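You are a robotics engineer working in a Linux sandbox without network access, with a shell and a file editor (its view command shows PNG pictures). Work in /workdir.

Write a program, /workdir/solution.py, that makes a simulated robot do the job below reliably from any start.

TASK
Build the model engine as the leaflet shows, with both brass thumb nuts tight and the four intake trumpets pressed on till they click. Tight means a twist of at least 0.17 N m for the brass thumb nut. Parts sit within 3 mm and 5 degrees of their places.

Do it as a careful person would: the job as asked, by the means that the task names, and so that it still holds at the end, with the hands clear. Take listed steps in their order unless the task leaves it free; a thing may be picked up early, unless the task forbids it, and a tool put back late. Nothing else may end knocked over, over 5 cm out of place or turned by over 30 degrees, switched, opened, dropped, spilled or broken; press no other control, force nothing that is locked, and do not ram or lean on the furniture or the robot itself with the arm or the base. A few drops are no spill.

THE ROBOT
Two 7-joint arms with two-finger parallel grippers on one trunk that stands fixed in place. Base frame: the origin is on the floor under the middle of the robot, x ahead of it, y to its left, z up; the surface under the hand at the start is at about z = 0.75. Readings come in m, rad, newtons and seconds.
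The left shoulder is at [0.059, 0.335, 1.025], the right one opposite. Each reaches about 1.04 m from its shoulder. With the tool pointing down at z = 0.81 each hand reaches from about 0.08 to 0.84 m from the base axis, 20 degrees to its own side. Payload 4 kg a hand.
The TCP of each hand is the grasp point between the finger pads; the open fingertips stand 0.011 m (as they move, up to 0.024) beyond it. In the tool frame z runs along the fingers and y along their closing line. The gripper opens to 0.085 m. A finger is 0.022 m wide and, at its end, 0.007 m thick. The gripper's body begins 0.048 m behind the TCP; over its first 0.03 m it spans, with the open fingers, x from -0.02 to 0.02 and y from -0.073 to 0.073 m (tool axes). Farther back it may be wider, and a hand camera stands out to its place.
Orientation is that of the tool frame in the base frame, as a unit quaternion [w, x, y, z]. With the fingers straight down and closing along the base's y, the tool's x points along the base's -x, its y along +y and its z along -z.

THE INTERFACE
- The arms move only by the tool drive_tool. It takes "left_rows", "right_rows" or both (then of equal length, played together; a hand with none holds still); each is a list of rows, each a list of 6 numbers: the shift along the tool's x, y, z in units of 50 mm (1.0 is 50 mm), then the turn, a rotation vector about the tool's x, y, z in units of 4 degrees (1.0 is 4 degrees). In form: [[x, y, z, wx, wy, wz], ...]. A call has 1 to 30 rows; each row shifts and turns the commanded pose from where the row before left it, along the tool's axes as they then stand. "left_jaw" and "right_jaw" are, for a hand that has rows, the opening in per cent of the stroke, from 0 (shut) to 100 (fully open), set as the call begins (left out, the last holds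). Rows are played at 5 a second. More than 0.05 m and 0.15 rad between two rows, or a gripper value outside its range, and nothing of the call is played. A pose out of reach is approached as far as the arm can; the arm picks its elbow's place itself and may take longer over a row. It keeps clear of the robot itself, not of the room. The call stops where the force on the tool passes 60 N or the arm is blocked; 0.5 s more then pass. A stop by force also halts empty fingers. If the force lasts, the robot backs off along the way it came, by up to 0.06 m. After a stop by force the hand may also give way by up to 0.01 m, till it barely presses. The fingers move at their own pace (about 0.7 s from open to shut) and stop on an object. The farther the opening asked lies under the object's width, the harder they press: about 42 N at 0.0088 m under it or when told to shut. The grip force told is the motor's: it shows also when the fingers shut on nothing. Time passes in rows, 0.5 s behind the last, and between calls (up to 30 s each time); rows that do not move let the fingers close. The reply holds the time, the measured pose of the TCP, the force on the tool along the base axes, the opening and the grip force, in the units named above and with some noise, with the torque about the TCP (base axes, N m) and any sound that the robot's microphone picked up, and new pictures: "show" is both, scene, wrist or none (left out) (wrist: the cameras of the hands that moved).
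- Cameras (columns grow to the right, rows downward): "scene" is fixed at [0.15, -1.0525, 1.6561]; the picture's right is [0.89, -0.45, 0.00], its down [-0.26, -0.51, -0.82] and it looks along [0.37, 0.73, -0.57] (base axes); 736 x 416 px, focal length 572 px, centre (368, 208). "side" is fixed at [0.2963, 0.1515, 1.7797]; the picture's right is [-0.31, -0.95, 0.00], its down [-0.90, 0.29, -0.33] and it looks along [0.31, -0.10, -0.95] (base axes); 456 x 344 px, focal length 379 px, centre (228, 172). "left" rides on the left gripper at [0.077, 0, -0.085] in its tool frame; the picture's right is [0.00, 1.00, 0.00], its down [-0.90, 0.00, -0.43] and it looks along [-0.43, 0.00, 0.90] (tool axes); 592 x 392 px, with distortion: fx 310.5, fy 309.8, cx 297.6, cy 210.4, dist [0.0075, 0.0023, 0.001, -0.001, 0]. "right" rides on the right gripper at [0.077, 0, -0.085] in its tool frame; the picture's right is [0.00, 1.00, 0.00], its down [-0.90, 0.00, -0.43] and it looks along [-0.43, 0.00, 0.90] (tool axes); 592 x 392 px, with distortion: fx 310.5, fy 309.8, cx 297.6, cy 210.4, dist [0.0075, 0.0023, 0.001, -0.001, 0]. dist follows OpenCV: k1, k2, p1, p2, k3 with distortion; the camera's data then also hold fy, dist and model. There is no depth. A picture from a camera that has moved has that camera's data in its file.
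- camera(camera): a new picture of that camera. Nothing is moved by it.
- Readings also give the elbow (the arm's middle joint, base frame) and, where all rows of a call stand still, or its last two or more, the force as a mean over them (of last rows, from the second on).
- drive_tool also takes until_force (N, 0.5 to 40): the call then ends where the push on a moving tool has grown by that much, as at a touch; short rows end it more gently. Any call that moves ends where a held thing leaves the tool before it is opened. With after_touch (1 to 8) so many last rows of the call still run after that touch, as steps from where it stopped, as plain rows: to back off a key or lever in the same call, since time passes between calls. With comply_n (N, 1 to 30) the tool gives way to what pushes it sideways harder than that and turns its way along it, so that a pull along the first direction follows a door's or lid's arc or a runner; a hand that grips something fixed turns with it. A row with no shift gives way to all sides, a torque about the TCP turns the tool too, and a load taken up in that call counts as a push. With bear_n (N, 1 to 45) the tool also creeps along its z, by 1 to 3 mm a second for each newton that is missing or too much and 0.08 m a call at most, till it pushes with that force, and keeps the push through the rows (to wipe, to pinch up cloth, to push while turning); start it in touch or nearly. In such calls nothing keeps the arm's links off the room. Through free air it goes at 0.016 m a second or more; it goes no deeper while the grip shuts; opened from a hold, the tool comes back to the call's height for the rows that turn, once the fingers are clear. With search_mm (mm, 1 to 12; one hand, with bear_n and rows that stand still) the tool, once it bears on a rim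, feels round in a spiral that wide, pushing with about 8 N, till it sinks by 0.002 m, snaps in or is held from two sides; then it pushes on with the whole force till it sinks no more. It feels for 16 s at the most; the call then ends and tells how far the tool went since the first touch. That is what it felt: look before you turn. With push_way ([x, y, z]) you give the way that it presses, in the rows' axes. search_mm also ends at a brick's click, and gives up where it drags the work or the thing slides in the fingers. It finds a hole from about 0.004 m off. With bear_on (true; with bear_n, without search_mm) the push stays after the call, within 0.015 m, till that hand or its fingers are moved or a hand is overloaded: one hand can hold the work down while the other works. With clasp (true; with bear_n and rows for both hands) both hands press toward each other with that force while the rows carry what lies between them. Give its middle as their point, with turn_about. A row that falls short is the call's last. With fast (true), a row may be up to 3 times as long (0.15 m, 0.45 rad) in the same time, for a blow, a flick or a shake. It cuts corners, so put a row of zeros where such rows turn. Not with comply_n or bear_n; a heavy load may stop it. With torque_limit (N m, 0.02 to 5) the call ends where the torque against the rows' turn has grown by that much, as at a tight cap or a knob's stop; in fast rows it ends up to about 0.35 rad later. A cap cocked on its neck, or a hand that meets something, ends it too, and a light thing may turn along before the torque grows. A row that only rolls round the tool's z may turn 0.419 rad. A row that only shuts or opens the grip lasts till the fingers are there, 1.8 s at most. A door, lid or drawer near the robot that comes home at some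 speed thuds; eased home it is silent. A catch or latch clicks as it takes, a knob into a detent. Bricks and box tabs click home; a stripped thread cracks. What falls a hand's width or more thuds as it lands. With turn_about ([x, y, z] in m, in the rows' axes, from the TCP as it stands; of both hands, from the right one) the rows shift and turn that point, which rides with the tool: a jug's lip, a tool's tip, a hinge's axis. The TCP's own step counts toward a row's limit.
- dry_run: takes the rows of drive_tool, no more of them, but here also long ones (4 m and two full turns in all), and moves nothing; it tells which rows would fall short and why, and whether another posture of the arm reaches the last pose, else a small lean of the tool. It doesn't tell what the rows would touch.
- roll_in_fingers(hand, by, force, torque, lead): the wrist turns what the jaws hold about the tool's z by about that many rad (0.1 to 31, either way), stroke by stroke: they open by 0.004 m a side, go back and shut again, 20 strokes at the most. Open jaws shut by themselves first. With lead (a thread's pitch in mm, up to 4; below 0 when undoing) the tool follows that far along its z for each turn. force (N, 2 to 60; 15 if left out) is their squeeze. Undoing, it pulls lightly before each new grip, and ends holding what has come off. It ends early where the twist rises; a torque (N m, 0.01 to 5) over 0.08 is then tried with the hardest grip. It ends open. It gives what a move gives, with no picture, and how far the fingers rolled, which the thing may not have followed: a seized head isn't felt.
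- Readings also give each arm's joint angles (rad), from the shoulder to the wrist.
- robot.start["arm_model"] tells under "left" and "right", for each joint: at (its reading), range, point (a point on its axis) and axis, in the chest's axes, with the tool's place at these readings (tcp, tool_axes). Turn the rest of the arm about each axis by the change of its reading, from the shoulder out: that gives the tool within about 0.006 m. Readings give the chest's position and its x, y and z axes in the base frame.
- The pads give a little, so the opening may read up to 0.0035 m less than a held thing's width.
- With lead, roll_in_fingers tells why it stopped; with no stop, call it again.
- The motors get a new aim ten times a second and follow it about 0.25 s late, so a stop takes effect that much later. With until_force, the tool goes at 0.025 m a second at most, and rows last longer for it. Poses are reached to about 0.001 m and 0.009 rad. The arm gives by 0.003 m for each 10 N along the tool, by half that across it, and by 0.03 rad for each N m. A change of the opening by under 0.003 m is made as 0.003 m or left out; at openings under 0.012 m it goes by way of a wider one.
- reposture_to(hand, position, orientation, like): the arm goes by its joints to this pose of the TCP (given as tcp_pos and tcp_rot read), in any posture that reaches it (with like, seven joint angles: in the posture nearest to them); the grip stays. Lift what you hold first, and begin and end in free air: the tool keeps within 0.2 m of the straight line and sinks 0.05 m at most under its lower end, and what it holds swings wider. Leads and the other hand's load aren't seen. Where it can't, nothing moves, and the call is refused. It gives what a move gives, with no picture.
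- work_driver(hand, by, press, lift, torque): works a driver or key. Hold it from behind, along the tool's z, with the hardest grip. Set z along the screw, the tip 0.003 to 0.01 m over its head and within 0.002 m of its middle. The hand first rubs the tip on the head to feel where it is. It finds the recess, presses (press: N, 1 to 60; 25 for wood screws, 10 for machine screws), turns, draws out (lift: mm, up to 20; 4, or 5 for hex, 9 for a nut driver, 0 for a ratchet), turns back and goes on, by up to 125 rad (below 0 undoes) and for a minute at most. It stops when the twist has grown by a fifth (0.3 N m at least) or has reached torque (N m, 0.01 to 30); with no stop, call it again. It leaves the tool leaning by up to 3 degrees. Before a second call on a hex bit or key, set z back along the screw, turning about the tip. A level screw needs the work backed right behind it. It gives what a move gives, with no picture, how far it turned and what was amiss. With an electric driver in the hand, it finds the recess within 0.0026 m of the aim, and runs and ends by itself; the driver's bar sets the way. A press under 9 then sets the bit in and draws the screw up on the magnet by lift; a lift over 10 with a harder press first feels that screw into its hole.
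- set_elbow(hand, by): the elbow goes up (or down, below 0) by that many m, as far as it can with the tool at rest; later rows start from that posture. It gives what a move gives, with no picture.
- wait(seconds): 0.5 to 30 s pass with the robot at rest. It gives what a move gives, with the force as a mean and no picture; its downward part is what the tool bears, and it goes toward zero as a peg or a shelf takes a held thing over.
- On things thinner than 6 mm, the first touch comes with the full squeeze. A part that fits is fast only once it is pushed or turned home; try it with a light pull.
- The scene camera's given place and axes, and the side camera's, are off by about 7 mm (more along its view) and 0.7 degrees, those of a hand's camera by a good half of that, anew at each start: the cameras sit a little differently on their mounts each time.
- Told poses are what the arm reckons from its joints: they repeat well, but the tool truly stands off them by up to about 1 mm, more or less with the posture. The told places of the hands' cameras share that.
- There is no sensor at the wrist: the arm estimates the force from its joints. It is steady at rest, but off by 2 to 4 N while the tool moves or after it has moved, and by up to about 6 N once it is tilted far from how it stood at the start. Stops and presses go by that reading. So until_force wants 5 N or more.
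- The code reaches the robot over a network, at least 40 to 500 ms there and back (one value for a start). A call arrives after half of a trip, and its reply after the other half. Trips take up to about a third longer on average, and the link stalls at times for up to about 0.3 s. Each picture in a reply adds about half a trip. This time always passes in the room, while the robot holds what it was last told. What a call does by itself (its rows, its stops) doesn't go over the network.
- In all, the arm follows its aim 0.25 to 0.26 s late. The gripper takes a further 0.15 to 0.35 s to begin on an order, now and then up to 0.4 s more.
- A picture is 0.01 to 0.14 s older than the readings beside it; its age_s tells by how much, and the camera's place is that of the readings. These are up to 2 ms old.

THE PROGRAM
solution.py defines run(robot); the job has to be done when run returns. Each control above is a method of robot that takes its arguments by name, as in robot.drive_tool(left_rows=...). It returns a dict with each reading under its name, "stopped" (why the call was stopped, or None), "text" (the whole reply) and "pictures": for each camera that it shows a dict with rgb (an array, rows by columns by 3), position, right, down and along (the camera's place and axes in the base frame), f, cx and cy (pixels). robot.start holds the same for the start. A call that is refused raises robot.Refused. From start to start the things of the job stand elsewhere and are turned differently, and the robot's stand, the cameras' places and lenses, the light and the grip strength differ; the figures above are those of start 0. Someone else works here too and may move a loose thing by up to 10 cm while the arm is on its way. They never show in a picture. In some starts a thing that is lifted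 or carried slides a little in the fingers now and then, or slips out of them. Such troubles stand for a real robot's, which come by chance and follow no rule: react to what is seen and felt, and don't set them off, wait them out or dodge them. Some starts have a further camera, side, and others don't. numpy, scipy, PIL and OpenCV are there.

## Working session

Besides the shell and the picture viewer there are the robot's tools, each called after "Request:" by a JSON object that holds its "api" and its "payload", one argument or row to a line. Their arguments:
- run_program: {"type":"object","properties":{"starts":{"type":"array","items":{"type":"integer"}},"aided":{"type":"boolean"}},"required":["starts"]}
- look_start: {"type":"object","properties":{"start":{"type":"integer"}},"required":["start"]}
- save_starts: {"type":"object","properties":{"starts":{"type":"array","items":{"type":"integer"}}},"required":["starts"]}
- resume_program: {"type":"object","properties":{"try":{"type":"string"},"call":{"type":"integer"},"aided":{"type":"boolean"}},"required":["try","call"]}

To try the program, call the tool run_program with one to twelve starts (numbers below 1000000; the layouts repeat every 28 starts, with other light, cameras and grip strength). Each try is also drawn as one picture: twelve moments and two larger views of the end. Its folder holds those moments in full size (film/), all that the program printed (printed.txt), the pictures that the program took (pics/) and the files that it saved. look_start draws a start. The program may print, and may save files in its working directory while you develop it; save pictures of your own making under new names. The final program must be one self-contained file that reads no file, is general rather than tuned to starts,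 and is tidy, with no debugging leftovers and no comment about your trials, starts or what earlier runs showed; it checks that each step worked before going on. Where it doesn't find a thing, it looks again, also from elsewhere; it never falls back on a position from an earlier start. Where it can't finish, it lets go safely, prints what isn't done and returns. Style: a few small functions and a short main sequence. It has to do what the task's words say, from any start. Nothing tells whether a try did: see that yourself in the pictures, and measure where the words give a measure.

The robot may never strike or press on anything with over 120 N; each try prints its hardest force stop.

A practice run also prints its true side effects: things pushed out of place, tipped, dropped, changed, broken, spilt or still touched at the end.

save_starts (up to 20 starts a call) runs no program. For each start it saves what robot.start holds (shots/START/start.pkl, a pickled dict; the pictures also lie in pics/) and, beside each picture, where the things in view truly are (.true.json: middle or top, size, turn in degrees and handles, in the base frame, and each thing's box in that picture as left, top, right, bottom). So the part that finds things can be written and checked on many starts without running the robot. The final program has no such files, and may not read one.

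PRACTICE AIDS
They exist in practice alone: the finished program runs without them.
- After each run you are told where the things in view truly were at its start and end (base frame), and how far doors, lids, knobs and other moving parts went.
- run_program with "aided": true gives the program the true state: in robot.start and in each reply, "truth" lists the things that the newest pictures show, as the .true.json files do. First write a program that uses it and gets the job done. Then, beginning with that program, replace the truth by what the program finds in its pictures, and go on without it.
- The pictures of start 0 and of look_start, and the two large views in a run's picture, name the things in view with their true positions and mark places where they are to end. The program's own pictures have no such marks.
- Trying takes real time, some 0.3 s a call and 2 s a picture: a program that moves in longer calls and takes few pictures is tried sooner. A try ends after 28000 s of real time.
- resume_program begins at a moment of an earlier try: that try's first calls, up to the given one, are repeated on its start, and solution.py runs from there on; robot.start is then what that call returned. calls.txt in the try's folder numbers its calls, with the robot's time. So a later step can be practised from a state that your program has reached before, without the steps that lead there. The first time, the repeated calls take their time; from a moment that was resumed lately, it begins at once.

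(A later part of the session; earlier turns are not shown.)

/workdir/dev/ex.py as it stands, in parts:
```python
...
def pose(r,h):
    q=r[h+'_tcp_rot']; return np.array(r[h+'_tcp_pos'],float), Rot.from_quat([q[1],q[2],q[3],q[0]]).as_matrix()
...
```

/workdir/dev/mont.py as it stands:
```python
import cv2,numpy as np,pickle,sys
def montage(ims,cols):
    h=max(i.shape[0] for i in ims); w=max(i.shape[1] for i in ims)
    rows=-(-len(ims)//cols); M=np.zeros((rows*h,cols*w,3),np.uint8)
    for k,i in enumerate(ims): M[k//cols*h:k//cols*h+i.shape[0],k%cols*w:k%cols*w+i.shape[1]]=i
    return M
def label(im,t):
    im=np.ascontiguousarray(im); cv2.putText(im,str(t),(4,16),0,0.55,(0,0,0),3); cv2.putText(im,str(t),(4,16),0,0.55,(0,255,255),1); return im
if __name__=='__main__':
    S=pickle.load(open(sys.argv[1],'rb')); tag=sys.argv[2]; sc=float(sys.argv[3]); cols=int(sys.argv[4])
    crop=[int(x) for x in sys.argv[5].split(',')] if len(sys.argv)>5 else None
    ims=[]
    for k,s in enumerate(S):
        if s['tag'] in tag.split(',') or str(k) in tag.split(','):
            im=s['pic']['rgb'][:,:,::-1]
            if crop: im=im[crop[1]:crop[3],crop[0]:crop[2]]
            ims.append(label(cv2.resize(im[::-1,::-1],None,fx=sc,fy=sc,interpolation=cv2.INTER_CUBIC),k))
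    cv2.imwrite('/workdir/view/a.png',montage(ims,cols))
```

View /workdir/view/b.png

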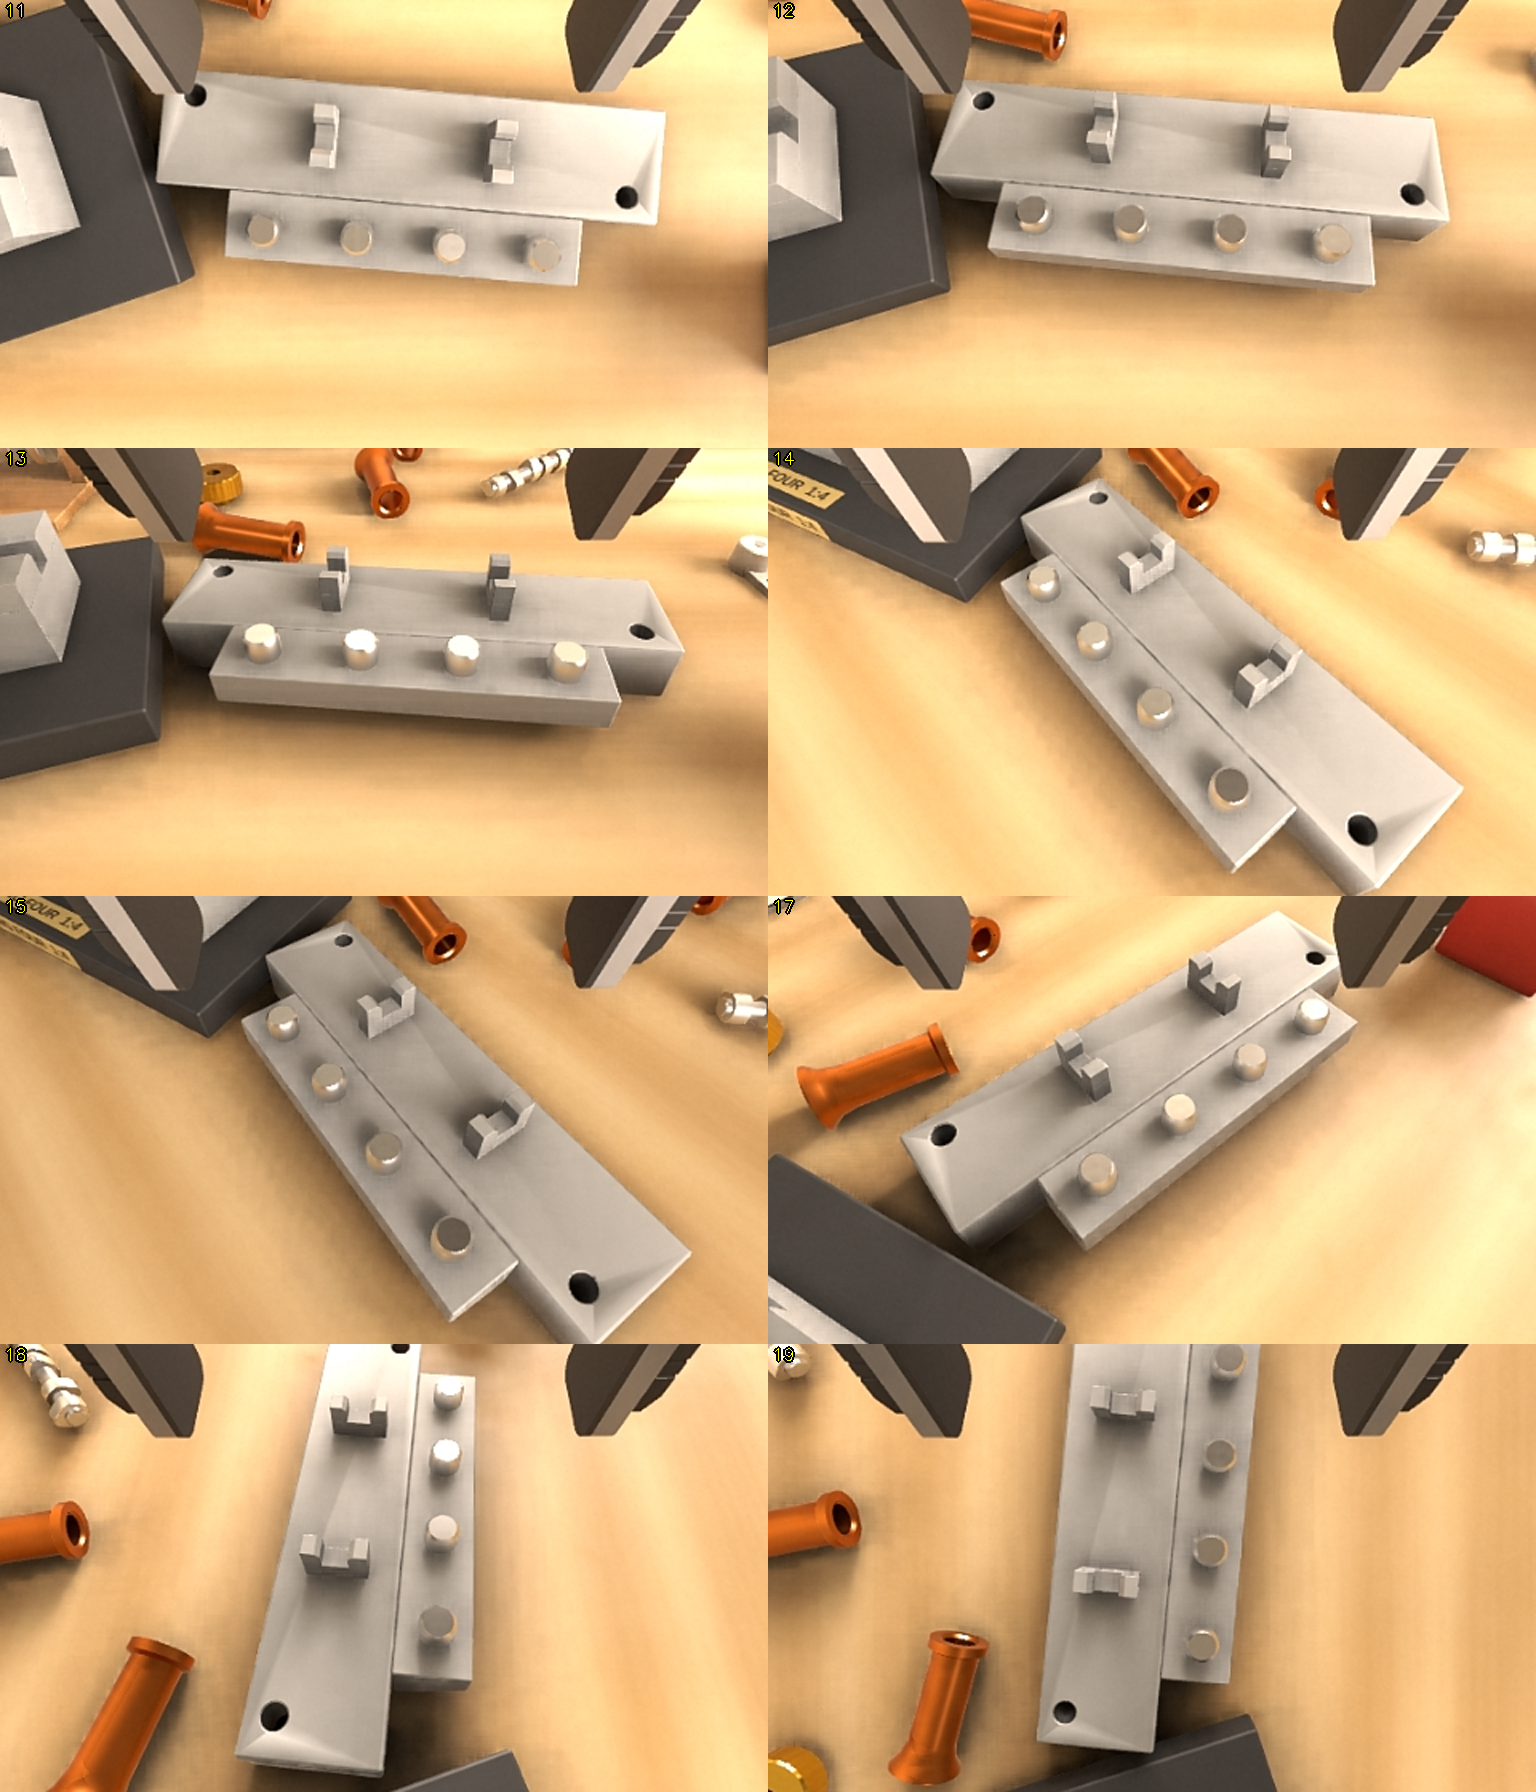

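View /workdir/view/a.png

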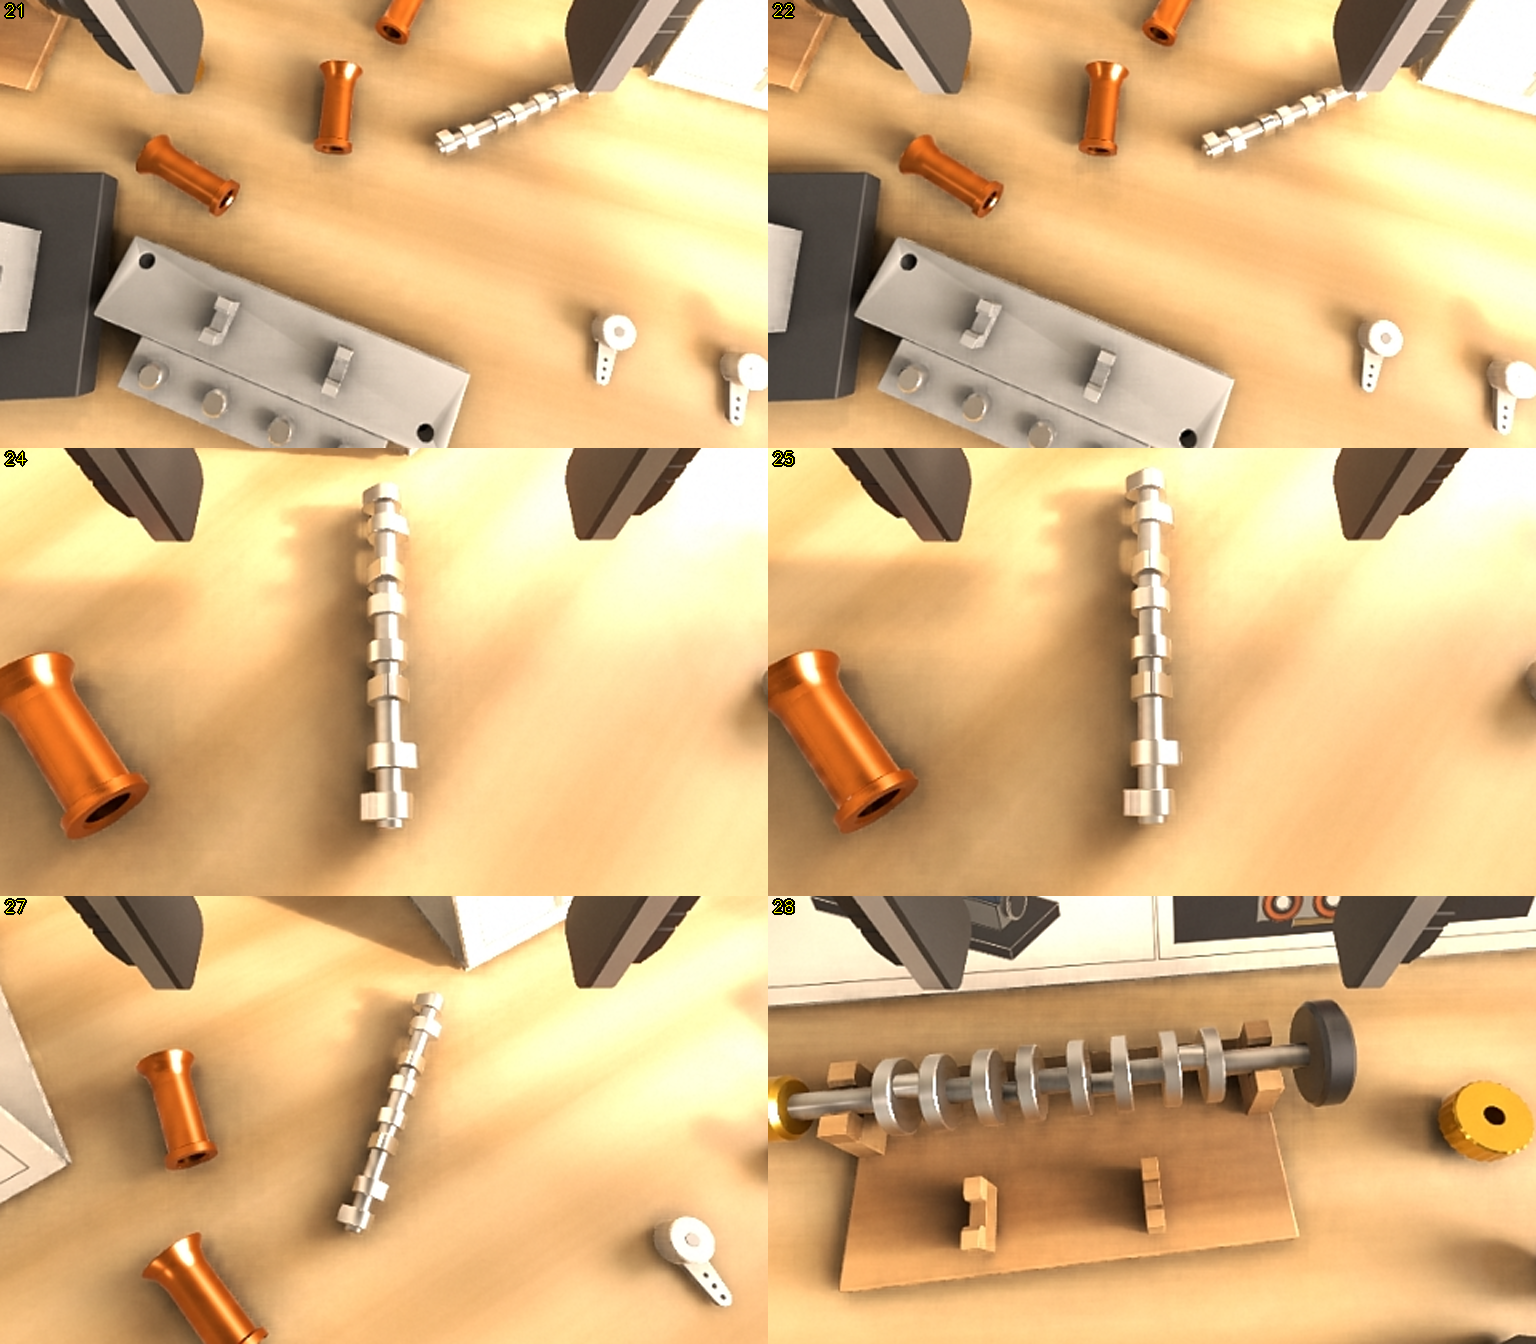

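```bash
cd /workdir; python3 - <<'E'
import pickle
S=pickle.load(open('runs/004_start0/shots.pkl','rb')); print([(k,s['tag']) for k,s in enumerate(S)][27:])
E
python3 dev/mont.py runs/004_start0/shots.pkl 31,32,33,38,39,40,41,42 2.2 4 200,120,400,300; cp view/a.png view/b.png;  python3 dev/mont.py runs/004_start0/shots.pkl 43,45,46,47,52,53 1.5 2 60,40,540,320
```

```text
[(27, 'crank'), (28, 'crank'), (29, 'crank'), (30, 'crank'), (31, 'nut'), (32, 'nut'), (33, 'nut'), (34, 'nut'), (35, 'liner'), (36, 'liner'), (37, 'liner'), (38, 'trumpet'), (39, 'trumpet'), (40, 'trumpet'), (41, 'trumpet'), (42, 'trumpet'), (43, 'block'), (44, 'block'), (45, 'block'), (46, 'block'), (47, 'block'), (48, 'block'), (49, 'block'), (50, 'block'), (51, 'cover'), (52, 'cover'), (53, 'cover'), (54, 'cover'), (55, 'cover')]
```

View /workdir/view/b.png

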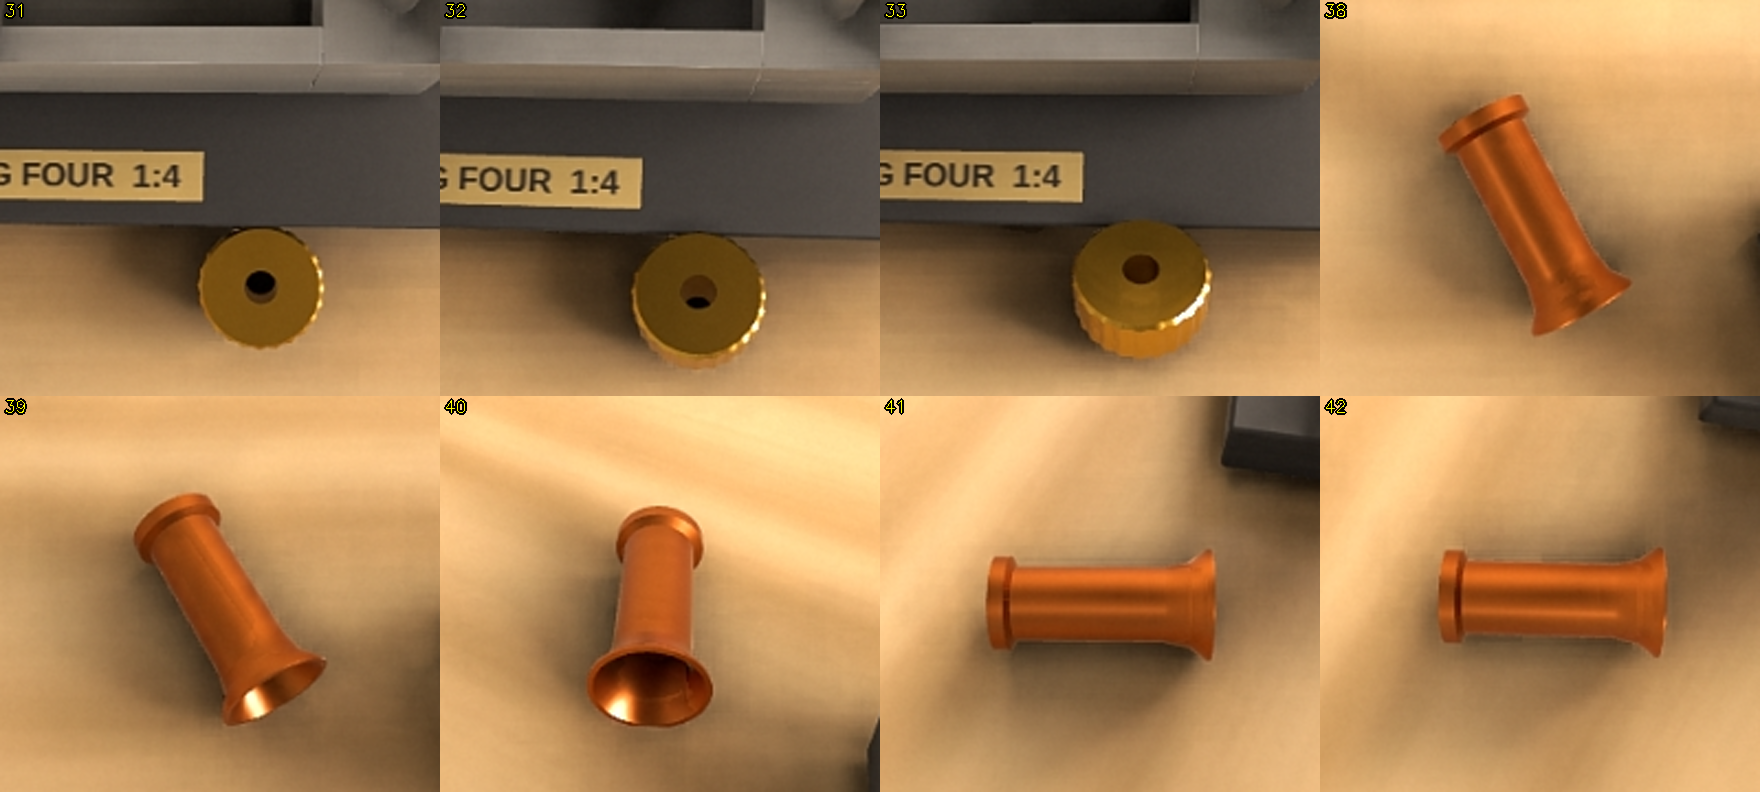

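View /workdir/view/a.png

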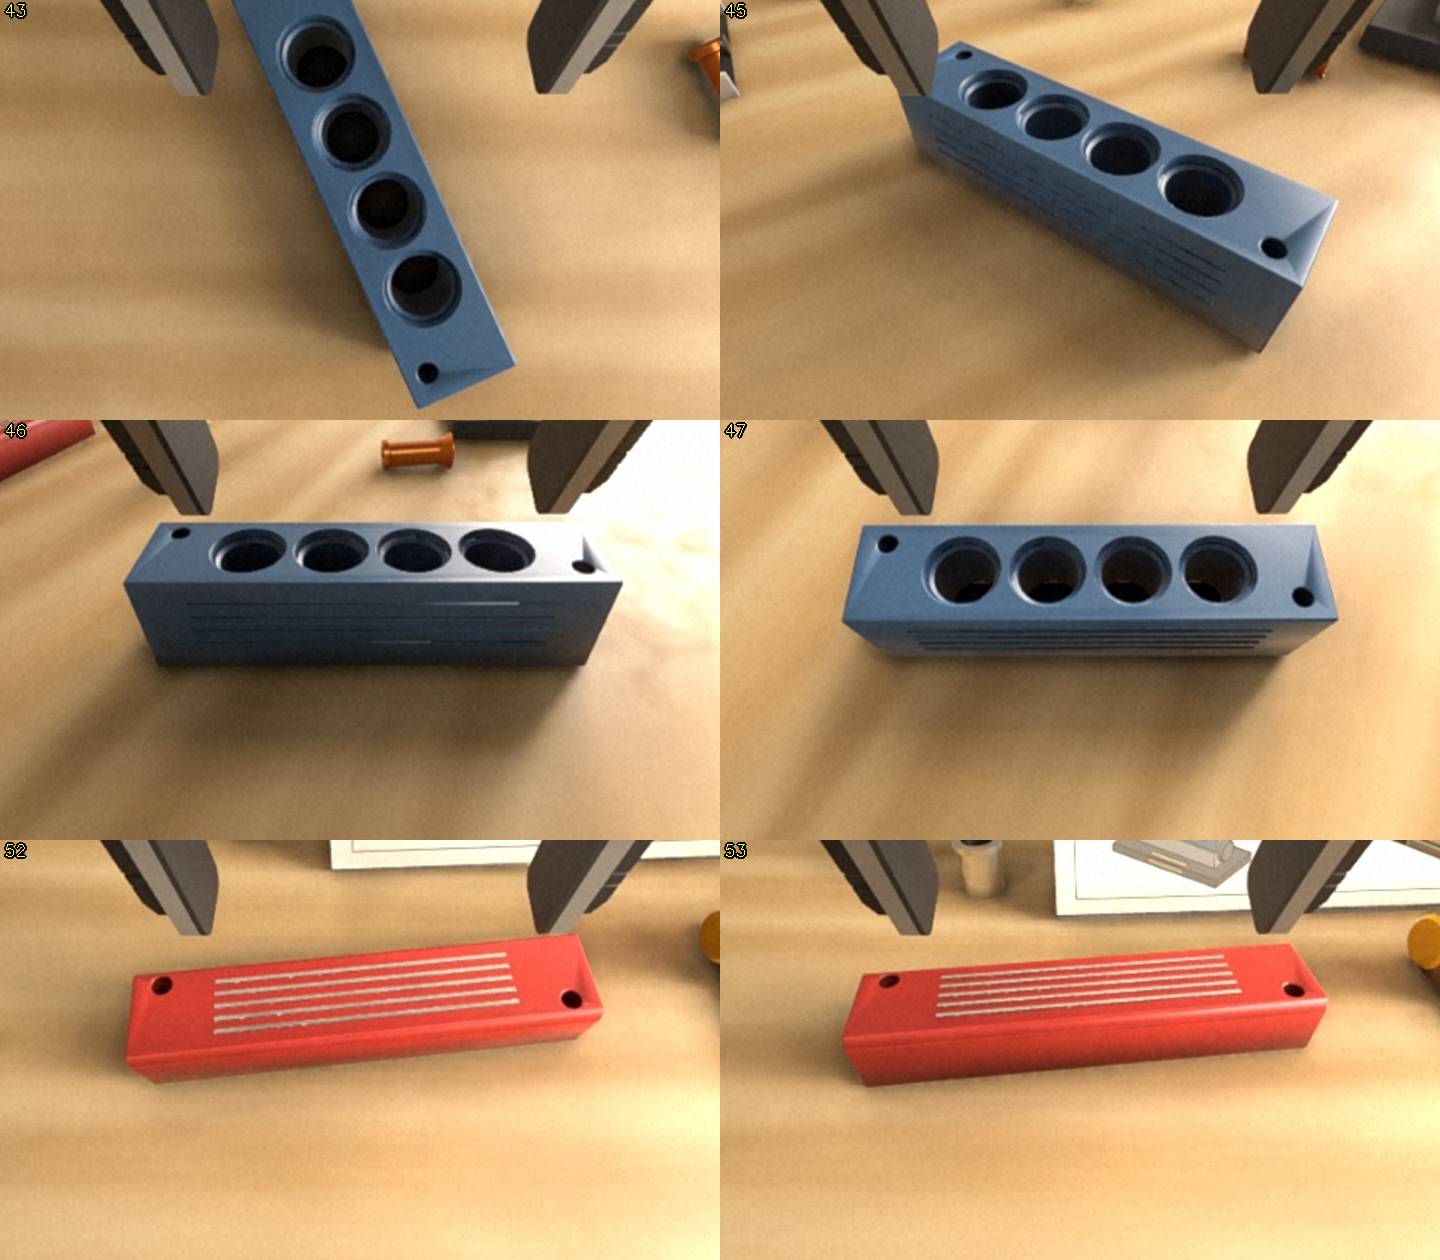

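```bash
cd /workdir; python3 - <<'E'
import pickle,numpy as np,sys
sys.path.insert(0,'dev')
from ex import *
for s in range(0,28,2):
    st=pickle.load(open(f'shots/{s}/start.pkl','rb'))
    for h in ('left','right'):
        p,R=pose(st,h); c=st['pictures'][h]
        C=np.c_[c['right'],c['down'],c['along']]
        print(s,h[0],np.round(R.T@(c['position']-p)*1000,1),np.round((R.T@C).T[2],3),c['f'],c['fy'],c['cx'],c['cy'],c['dist'],c['rgb'].shape[:2])
S=pickle.load(open('runs/004_start0/shots.pkl','rb'))
A=[]
for s in S:
    p,R=s['pose']; c=s['pic']; C=np.c_[c['right'],c['down'],c['along']]
    A.append(np.r_[R.T@(c['position']-p)*1000,(R.T@C).T.ravel()])
print(np.round(np.mean(A,0),4),np.round(np.std(A,0),4))
E
```

```text
0 l [ 76.8   0.2 -84.5] [-0.431  0.001  0.903] 310.5 309.8 297.6 210.4 [ 0.0075  0.0023  0.001  -0.001   0.    ] (392, 592)
0 r [ 77.7   0.3 -84. ] [-0.431  0.001  0.903] 310.5 309.8 297.6 210.4 [ 0.0075  0.0023  0.001  -0.001   0.    ] (392, 592)
2 l [ 76.9  -0.2 -84.5] [-0.43   0.     0.903] 310.5 309.8 297.6 210.4 [ 0.0075  0.0023  0.001  -0.001   0.    ] (392, 592)
2 r [ 76.3  -0.5 -83.9] [-0.429 -0.     0.903] 310.5 309.8 297.6 210.4 [ 0.0075  0.0023  0.001  -0.001   0.    ] (392, 592)
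4 l [ 77.2   0.5 -84.3] [-0.43   0.001  0.903] 310.5 309.8 297.6 210.4 [ 0.0075  0.0023  0.001  -0.001   0.    ] (392, 592)
4 r [ 77.7  -0.6 -84. ] [-0.428  0.001  0.904] 310.5 309.8 297.6 210.4 [ 0.0075  0.0023  0.001  -0.001   0.    ] (392, 592)
6 l [ 76.8  -0.1 -84.8] [-0.43  -0.002  0.903] 310.5 309.8 297.6 210.4 [ 0.0075  0.0023  0.001  -0.001   0.    ] (392, 592)
6 r [ 76.5  -0.3 -84. ] [-0.43  -0.002  0.903] 310.5 309.8 297.6 210.4 [ 0.0075  0.0023  0.001  -0.001   0.    ] (392, 592)
8 l [ 76.4  -0.1 -84.3] [-0.431  0.     0.903] 310.5 309.8 297.6 210.4 [ 0.0075  0.0023  0.001  -0.001   0.    ] (392, 592)
8 r [ 76.8   0.9 -84.4] [-0.43  -0.001  0.903] 310.5 309.8 297.6 210.4 [ 0.0075  0.0023  0.001  -0.001   0.    ] (392, 592)
10 l [ 76.2   0.4 -84.5] [-0.431 -0.     0.902] 310.5 309.8 297.6 210.4 [ 0.0075  0.0023  0.001  -0.001   0.    ] (392, 592)
10 r [ 77.4   0.8 -84. ] [-0.432 -0.     0.902] 310.5 309.8 297.6 210.4 [ 0.0075  0.0023  0.001  -0.001   0.    ] (392, 592)
12 l [ 77.2   0.5 -84.2] [-0.431 -0.001  0.902] 310.5 309.8 297.6 210.4 [ 0.0075  0.0023  0.001  -0.001   0.    ] (392, 592)
12 r [ 77.8  -0.6 -84.1] [-0.43   0.     0.903] 310.5 309.8 297.6 210.4 [ 0.0075  0.0023  0.001  -0.001   0.    ] (392, 592)
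14 l [ 76.5   0.  -84.8] [-0.431  0.001  0.902] 310.5 309.8 297.6 210.4 [ 0.0075  0.0023  0.001  -0.001   0.    ] (392, 592)
14 r [ 77.    0.9 -84. ] [-0.431  0.001  0.902] 310.5 309.8 297.6 210.4 [ 0.0075  0.0023  0.001  -0.001   0.    ] (392, 592)
16 l [ 76.9   0.2 -84.4] [-0.43   0.     0.903] 310.5 309.8 297.6 210.4 [ 0.0075  0.0023  0.001  -0.001   0.    ] (392, 592)
16 r [ 76.4   0.5 -82.3] [-0.429  0.001  0.903] 310.5 309.8 297.6 210.4 [ 0.0075  0.0023  0.001  -0.001   0.    ] (392, 592)
18 l [ 76.9   0.2 -84.3] [-0.431 -0.001  0.902] 310.5 309.8 297.6 210.4 [ 0.0075  0.0023  0.001  -0.001   0.    ] (392, 592)
18 r [ 77.5  -0.5 -83.8] [-0.432 -0.     0.902] 310.5 309.8 297.6 210.4 [ 0.0075  0.0023  0.001  -0.001   0.    ] (392, 592)
20 l [ 77.2   0.  -84.6] [-0.429  0.     0.903] 310.5 309.8 297.6 210.4 [ 0.0075  0.0023  0.001  -0.001   0.    ] (392, 592)
20 r [ 76.8  -0.7 -84.4] [-0.429  0.     0.903] 310.5 309.8 297.6 210.4 [ 0.0075  0.0023  0.001  -0.001   0.    ] (392, 592)
22 l [ 77.    0.4 -84.8] [-0.432 -0.     0.902] 310.5 309.8 297.6 210.4 [ 0.0075  0.0023  0.001  -0.001   0.    ] (392, 592)
22 r [ 77.4  -0.4 -84.2] [-0.433  0.     0.901] 310.5 309.8 297.6 210.4 [ 0.0075  0.0023  0.001  -0.001   0.    ] (392, 592)
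24 l [ 76.9  -0.2 -84.2] [-0.431  0.     0.902] 310.5 309.8 297.6 210.4 [ 0.0075  0.0023  0.001  -0.001   0.    ] (392, 592)
24 r [ 75.6   0.  -83.8] [-0.43   0.     0.903] 310.5 309.8 297.6 210.4 [ 0.0075  0.0023  0.001  -0.001   0.    ] (392, 592)
26 l [ 77.3  -0.2 -84.3] [-0.43   0.     0.903] 310.5 309.8 297.6 210.4 [ 0.0075  0.0023  0.001  -0.001   0.    ] (392, 592)
26 r [ 76.2  -0.9 -83.9] [-0.43   0.001  0.903] 310.5 309.8 297.6 210.4 [ 0.0075  0.0023  0.001  -0.001   0.    ] (392, 592)
[ 7.73569e+01  3.19000e-02 -8.41411e+01 -3.00000e-04  1.00000e+00
 -1.00000e-03 -9.02600e-01 -7.00000e-04 -4.30600e-01 -4.30600e-01
  8.00000e-04  9.02600e-01] [4.039e-01 5.731e-01 3.835e-01 1.100e-03 0.000e+00 1.200e-03 5.000e-04
 1.100e-03 1.100e-03 1.100e-03 1.200e-03 5.000e-04]
```

```bash
cd /workdir; cat > dev/fit0.py <<'E'
"""Measuring tool: parametric wire models, bundle-adjusted over many views."""
import numpy as np, cv2, pickle
from scipy.spatial.transform import Rotation as Rot
from scipy.optimize import least_squares
def T(R=np.eye(3),p=(0,0,0)):
    M=np.eye(4); M[:3,:3]=R; M[:3,3]=p; return M
def exp6(v): return T(Rot.from_rotvec(v[3:6]).as_matrix(),v[:3])
def app(M,P): return P@M[:3,:3].T+M[:3,3]
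def ortho(C):
    u,_,v=np.linalg.svd(C); return u@v
MOUNT=T(ortho(np.array([[0,1,0],[-.9026,0,-.4306],[-.4306,0,.9026]]).T),[77,0,-84.3])
def project(P,c):
    x=P[:,0]/P[:,2]; y=P[:,1]/P[:,2]; k1,k2,p1,p2,k3=c['dist']; r=x*x+y*y; k=1+r*(k1+r*(k2+r*k3))
    return np.c_[c['f']*(x*k+2*p1*x*y+p2*(r+2*x*x))+c['cx'], c['fy']*(y*k+p1*(r+2*y*y)+2*p2*x*y)+c['cy']]
def seg(a,b,n):
    a=np.array(a,float); b=np.array(b,float); t=(np.arange(n)+.5)/n
    return a+t[:,None]*(b-a), np.tile((b-a)/np.linalg.norm(b-a),(n,1))
def basis(ax): return np.eye(3)[(ax+1)%3],np.eye(3)[(ax+2)%3],np.eye(3)[ax]
def circle(c,r,ax=2,n=24):
    u,v,w=basis(ax); a=np.arange(n)*2*np.pi/n+.1
    return np.array(c,float)+r*(np.cos(a)[:,None]*u+np.sin(a)[:,None]*v), -np.sin(a)[:,None]*u+np.cos(a)[:,None]*v
class Model:
    def __init__(s,eye): s.E=[]; s.boxes=[]; s.cyls=[]; s.eye=eye
    def loop(s,pts,n=10,closed=True):
        for i in range(len(pts)-(not closed)): s.E.append(seg(pts[i],pts[(i+1)%len(pts)],n if np.isscalar(n) else n[i%len(n)]))
    def rect(s,x0,x1,y0,y1,z,n=(30,8)): s.loop([(x0,y0,z),(x1,y0,z),(x1,y1,z),(x0,y1,z)],n)
    def box(s,x0,x1,y0,y1,z0,z1,n=(30,8,4),bottom=False,top=True,vert=True):
        s.boxes.append((np.array([x0,y0,z0]),np.array([x1,y1,z1])))
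        if top: s.rect(x0,x1,y0,y1,z1,n[:2])
        if bottom: s.rect(x0,x1,y0,y1,z0,n[:2])
        if vert:
            for x in (x0,x1):
                for y in (y0,y1): s.E.append(seg((x,y,z0),(x,y,z1),n[2]))
    def circle(s,*a,**k): s.E.append(circle(*a,**k))
    def cyl(s,c,r,h0,h1,ax=2,n=6,ends=(0,1),nc=20):
        u,v,w=basis(ax); c=np.array(c,float); s.cyls.append((c,r,h0,h1,ax))
        for e in ends: s.circle(c+w*(h0,h1)[e],r,ax,nc)
        d=s.eye-c; d=d-w*(d@w); L=np.linalg.norm(d); d/=L; q=np.cross(w,d)
        if n:
            for g in (-1,1):
                o=c+r*(d*r/L+g*q*np.sqrt(1-(r/L)**2)); s.E.append(seg(o+w*h0,o+w*h1,n))
    def pts(s): return np.vstack([e[0] for e in s.E]),np.vstack([e[1] for e in s.E])
    def visible(s,P,eps=0.25):
        D=s.eye-P; ok=np.ones(len(P),bool); D=np.where(abs(D)<1e-9,1e-9,D)
        for a,b in s.boxes:
            t0=(a+eps-P)/D; t1=(b-eps-P)/D
            lo=np.minimum(t0,t1).max(1); hi=np.maximum(t0,t1).min(1); ok&=~((lo<hi)&(hi>0)&(lo<1))
        for c,r,h0,h1,ax in s.cyls:
            i=[(ax+1)%3,(ax+2)%3]; Q=P-c; A=(D[:,i]**2).sum(1); B=(D[:,i]*Q[:,i]).sum(1); C=(Q[:,i]**2).sum(1)-(r-eps)**2
            disc=B*B-A*C; q=np.sqrt(np.maximum(disc,0)); t0=(h0+eps-Q[:,ax])/D[:,ax]; t1=(h1-eps-Q[:,ax])/D[:,ax]
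            lo=np.maximum((-B-q)/A,np.minimum(t0,t1)); hi=np.minimum((-B+q)/A,np.maximum(t0,t1)); ok&=~((disc>0)&(lo<hi)&(hi>0))
        return ok
def edges(img,uv,nrm,R):
    s=np.arange(-R-1,R+1.01,.5); tan=np.c_[-nrm[:,1],nrm[:,0]]; prof=0
    for k in (-1,0,1):
        Q=(uv+k*tan)[:,None]+s[None,:,None]*nrm[:,None]
        prof=prof+cv2.remap(img,Q[...,0].astype(np.float32),Q[...,1].astype(np.float32),cv2.INTER_CUBIC,borderMode=cv2.BORDER_REPLICATE)/3
    g=np.linalg.norm(prof[:,2:]-prof[:,:-2],axis=2); s=s[1:-1]
    pk=(g[:,1:-1]>=g[:,:-2])&(g[:,1:-1]>g[:,2:])
    sc=pk*np.sqrt(g[:,1:-1])*np.exp(-.5*(s[1:-1]/(.7*R))**2); j=sc.argmax(1)+1; i=np.arange(len(j))
    a,b,c=g[i,j-1],g[i,j],g[i,j+1]
    return s[j]+.25*(a-c)/np.minimum(a-2*b+c,-1e-6), b*(sc.max(1)>0)
def finger_mask(uv): return (uv[:,1]>250)&((abs(uv[:,0]-297)>105+0*uv[:,1])&(abs(uv[:,0]-297)<160+(uv[:,1]-250)*1.3))
def campose(s,use):
    c=s['pic']
    if use=='cam': return T(ortho(np.c_[c['right'],c['down'],c['along']]),np.array(c['position'])*1000)
    return T(ortho(np.c_[c['right'],c['down'],c['along']]@MOUNT[:3,:3].T),s['pose'][0]*1000)@MOUNT
def bundle(shots,build,par,pose,cal=np.zeros(6),free=(),free_cal=True,per_view=0.5,use='cam',radii=(14,10,6,4,3,2,2),dof=(0,1,5),mask=finger_mask,quiet=False):
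    par=dict(par); V=np.zeros((len(shots),6)); dp=np.zeros(6); cal=cal.copy()
    imgs=[s['pic']['rgb'].astype(np.float32) for s in shots]; C=[campose(s,use) for s in shots]
    def geom(k,par,dp,cal,V):
        M=np.linalg.inv(C[k]@exp6(cal+V[k]))@pose@exp6(dp); m=Model(np.linalg.inv(M)[:3,3]); build(m,par); return M,m
    for it,R in enumerate(radii):
        obs=[]
        for k,s in enumerate(shots):
            M,m=geom(k,par,dp,cal,V); P,D=m.pts(); uv=project(app(M,P),s['pic']); t=project(app(M,P+.1*D),s['pic'])-uv
            t/=np.linalg.norm(t,axis=1)[:,None]; n=np.c_[t[:,1],-t[:,0]]
            ok=m.visible(P)&(uv>4).all(1)&(uv<[587,387]).all(1)&~mask(uv)
            off,g=edges(imgs[k],uv,n,R); ok&=g>3
            obs.append((ok,(uv+off[:,None]*n)[ok],n[ok],np.minimum(g[ok]/20,1)**.5))
        fr=list(free) if R<=4 else []
        def unpack(x):
            p=dict(par); p.update(zip(fr,x)); x=x[len(fr):]; d=np.zeros(6); d[list(dof)]=x[:len(dof)]; x=x[len(dof):]
            return p,d,(x[:6] if free_cal else cal),x[6:].reshape(-1,3)
        def full(v): return np.c_[v,np.zeros_like(v)]
        def res(x):
            p,d,c,v=unpack(x); out=[]
            for k,s in enumerate(shots):
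                M,m=geom(k,p,d,c,full(v)); ok,q,n,w=obs[k]
                out.append(((project(app(M,m.pts()[0][ok]),s['pic'])-q)*n).sum(1)*w)
            return np.concatenate(out)
        x=np.r_[[par[f] for f in fr],dp[list(dof)],cal,V[:,:3].ravel()]
        sig=np.r_[np.full(len(fr),20.),np.array([50,50,50,1,1,1])[list(dof)],[5,5,5,.02,.02,.02],np.full(3*len(shots),per_view)]
        x0=np.r_[x[:len(fr)+len(dof)],np.zeros(6+3*len(shots))]
        r=res(x); J=np.zeros((len(r),len(x))); nv=len(x)-3*len(shots)
        for j in range(nv): e=np.zeros(len(x)); e[j]=1e-4; J[:,j]=(res(x+e)-r)/1e-4
        idx=np.concatenate([np.full(o[0].sum(),k) for k,o in enumerate(obs)])
        for a in range(3):
            e=np.zeros(len(x)); e[nv+a::3]=1e-4; J[np.arange(len(r)),nv+3*idx+a]=(res(x+e)-r)/1e-4
        dx=np.zeros(len(x))
        for _ in range(10):
            w=1/(1+((r+J@dx)/(R*.2))**2)/1.5**2
            H=J.T@(w[:,None]*J)+np.diag(1/sig**2); dx=-np.linalg.solve(H,J.T@(w*r)+(x-x0)/sig**2)
        par,dp,cal,v=unpack(x+dx); V=full(v); r=r+J@dx
    if not quiet:
        print('med res',np.round(np.median(abs(r)),3),'n',len(r),'pose',np.round((pose@exp6(dp))[:3,3],2),np.round(Rot.from_matrix((pose@exp6(dp))[:3,:3]).as_euler('ZYX',degrees=True),2))
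        print('cal',np.round(cal[:3],2),np.round(np.degrees(cal[3:]),3),'view sd',np.round(V[:,:3].std(0),2))
        sd=np.sqrt(np.diag(np.linalg.inv(H))); print({f:(round(par[f],2),round(sd[i],2)) for i,f in enumerate(fr)}.__repr__().replace('np.float64',''))
    ims=[]
    for k,s in enumerate(shots):
        M,m=geom(k,par,dp,cal,V); P,D=m.pts(); uv=project(app(M,P),s['pic'])[m.visible(P)]
        im=cv2.resize(s['pic']['rgb'][:,:,::-1],None,fx=3,fy=3,interpolation=cv2.INTER_CUBIC)
        for u in uv: cv2.circle(im,(int((u[0]*3+1)*8),int((u[1]*3+1)*8)),10,(0,255,0),-1,cv2.LINE_AA,3)
        lo=np.maximum(uv.min(0)*3-30,0).astype(int); hi=(uv.max(0)*3+30).astype(int)
        ims.append(np.ascontiguousarray(im[lo[1]:hi[1],lo[0]:hi[0]][::-1,::-1]))
    return dict(par=par,pose=pose@exp6(dp),cal=cal,V=V,ims=ims)
def flat(x,y,yaw,z=750): return T(Rot.from_euler('z',yaw,degrees=True).as_matrix(),[x,y,z])
E
cat > dev/m_case.py <<'E'
from fit0 import *; from mont import *
S=pickle.load(open('/workdir/runs/004_start0/shots.pkl','rb'))
def case(m,p):
    m.box(-p['px'],p['px'],-p['py'],p['py'],0,p['pz'],n=(40,20,2),vert=False)
    m.box(-p['cx'],p['cx'],-p['cy'],p['cy'],p['pz'],p['cz'],bottom=True)
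    m.rect(-p['ix'],p['ix'],-p['iy'],p['iy'],p['cz'])
    m.rect(-p['nx'],p['nx'],p['ny0'],p['ny1'],p['pz'],(16,4))
    for g in (-1,1):
        for k in (-1,1): m.loop([(g*p['ix'],k*p['slot'],p['cz']),(g*p['cx'],k*p['slot'],p['cz'])],6,False)
        m.cyl((g*p['sx'],-g*p['sy'],0),p['sr'],p['cz'],p['sz'],n=24,ends=(1,),nc=10)
par=dict(px=102,py=48,pz=12,cx=78,cy=21,cz=40,ix=57,iy=14,nx=35,ny0=-42,ny1=-31,slot=5,sx=70,sy=10,sr=3,sz=139)
if __name__=='__main__':
  for use in ('cam','tcp'):
    o=bundle(S[:9],case,par,flat(608,-101,-86),free=list(par),use=use,radii=(14,10,6,4,4,4,3,3,2,2))
  cv2.imwrite('/workdir/view/a.png',montage([o['ims'][i] for i in (1,2,4,6)],2))
E
cd dev; time python3 m_case.py
```

```text
med res 0.127 n 3988 pose [ 606.9  -100.91  750.  ] [-86.4   0.    0. ]
cal [-0.93  1.59  0.64] [-0.177  0.202  0.115] view sd [0.06 0.08 0.11]
{'px': ((104.08), (2.0)), 'py': ((48.95), (0.94)), 'pz': ((14.16), (1.16)), 'cx': ((79.76), (1.54)), 'cy': ((21.48), (0.42)), 'cz': ((43.09), (0.95)), 'ix': ((57.07), (1.1)), 'iy': ((15.28), (0.3)), 'nx': ((35.87), (0.71)), 'ny0': ((-43.95), (0.85)), 'ny1': ((-33.57), (0.65)), 'slot': ((4.26), (0.14)), 'sx': ((69.5), (1.34)), 'sy': ((10.22), (0.21)), 'sr': ((3.02), (0.07)), 'sz': ((146.75), (2.14))}
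med res 0.128 n 4013 pose [ 607.63 -101.19  750.  ] [-86.41   0.     0.  ]
cal [-1.03  2.08  0.68] [-0.161  0.201  0.126] view sd [0.27 0.15 0.17]
{'px': ((103.69), (2.0)), 'py': ((48.78), (0.94)), 'pz': ((15.39), (1.16)), 'cx': ((79.45), (1.54)), 'cy': ((21.4), (0.42)), 'cz': ((44.22), (0.95)), 'ix': ((56.86), (1.1)), 'iy': ((15.22), (0.3)), 'nx': ((35.74), (0.71)), 'ny0': ((-43.79), (0.85)), 'ny1': ((-33.45), (0.66)), 'slot': ((4.25), (0.14)), 'sx': ((69.22), (1.34)), 'sy': ((10.18), (0.21)), 'sr': ((3.02), (0.07)), 'sz': ((146.05), (2.12))}
real	0m5.504s
user	0m7.087s
sys	0m0.290s
```

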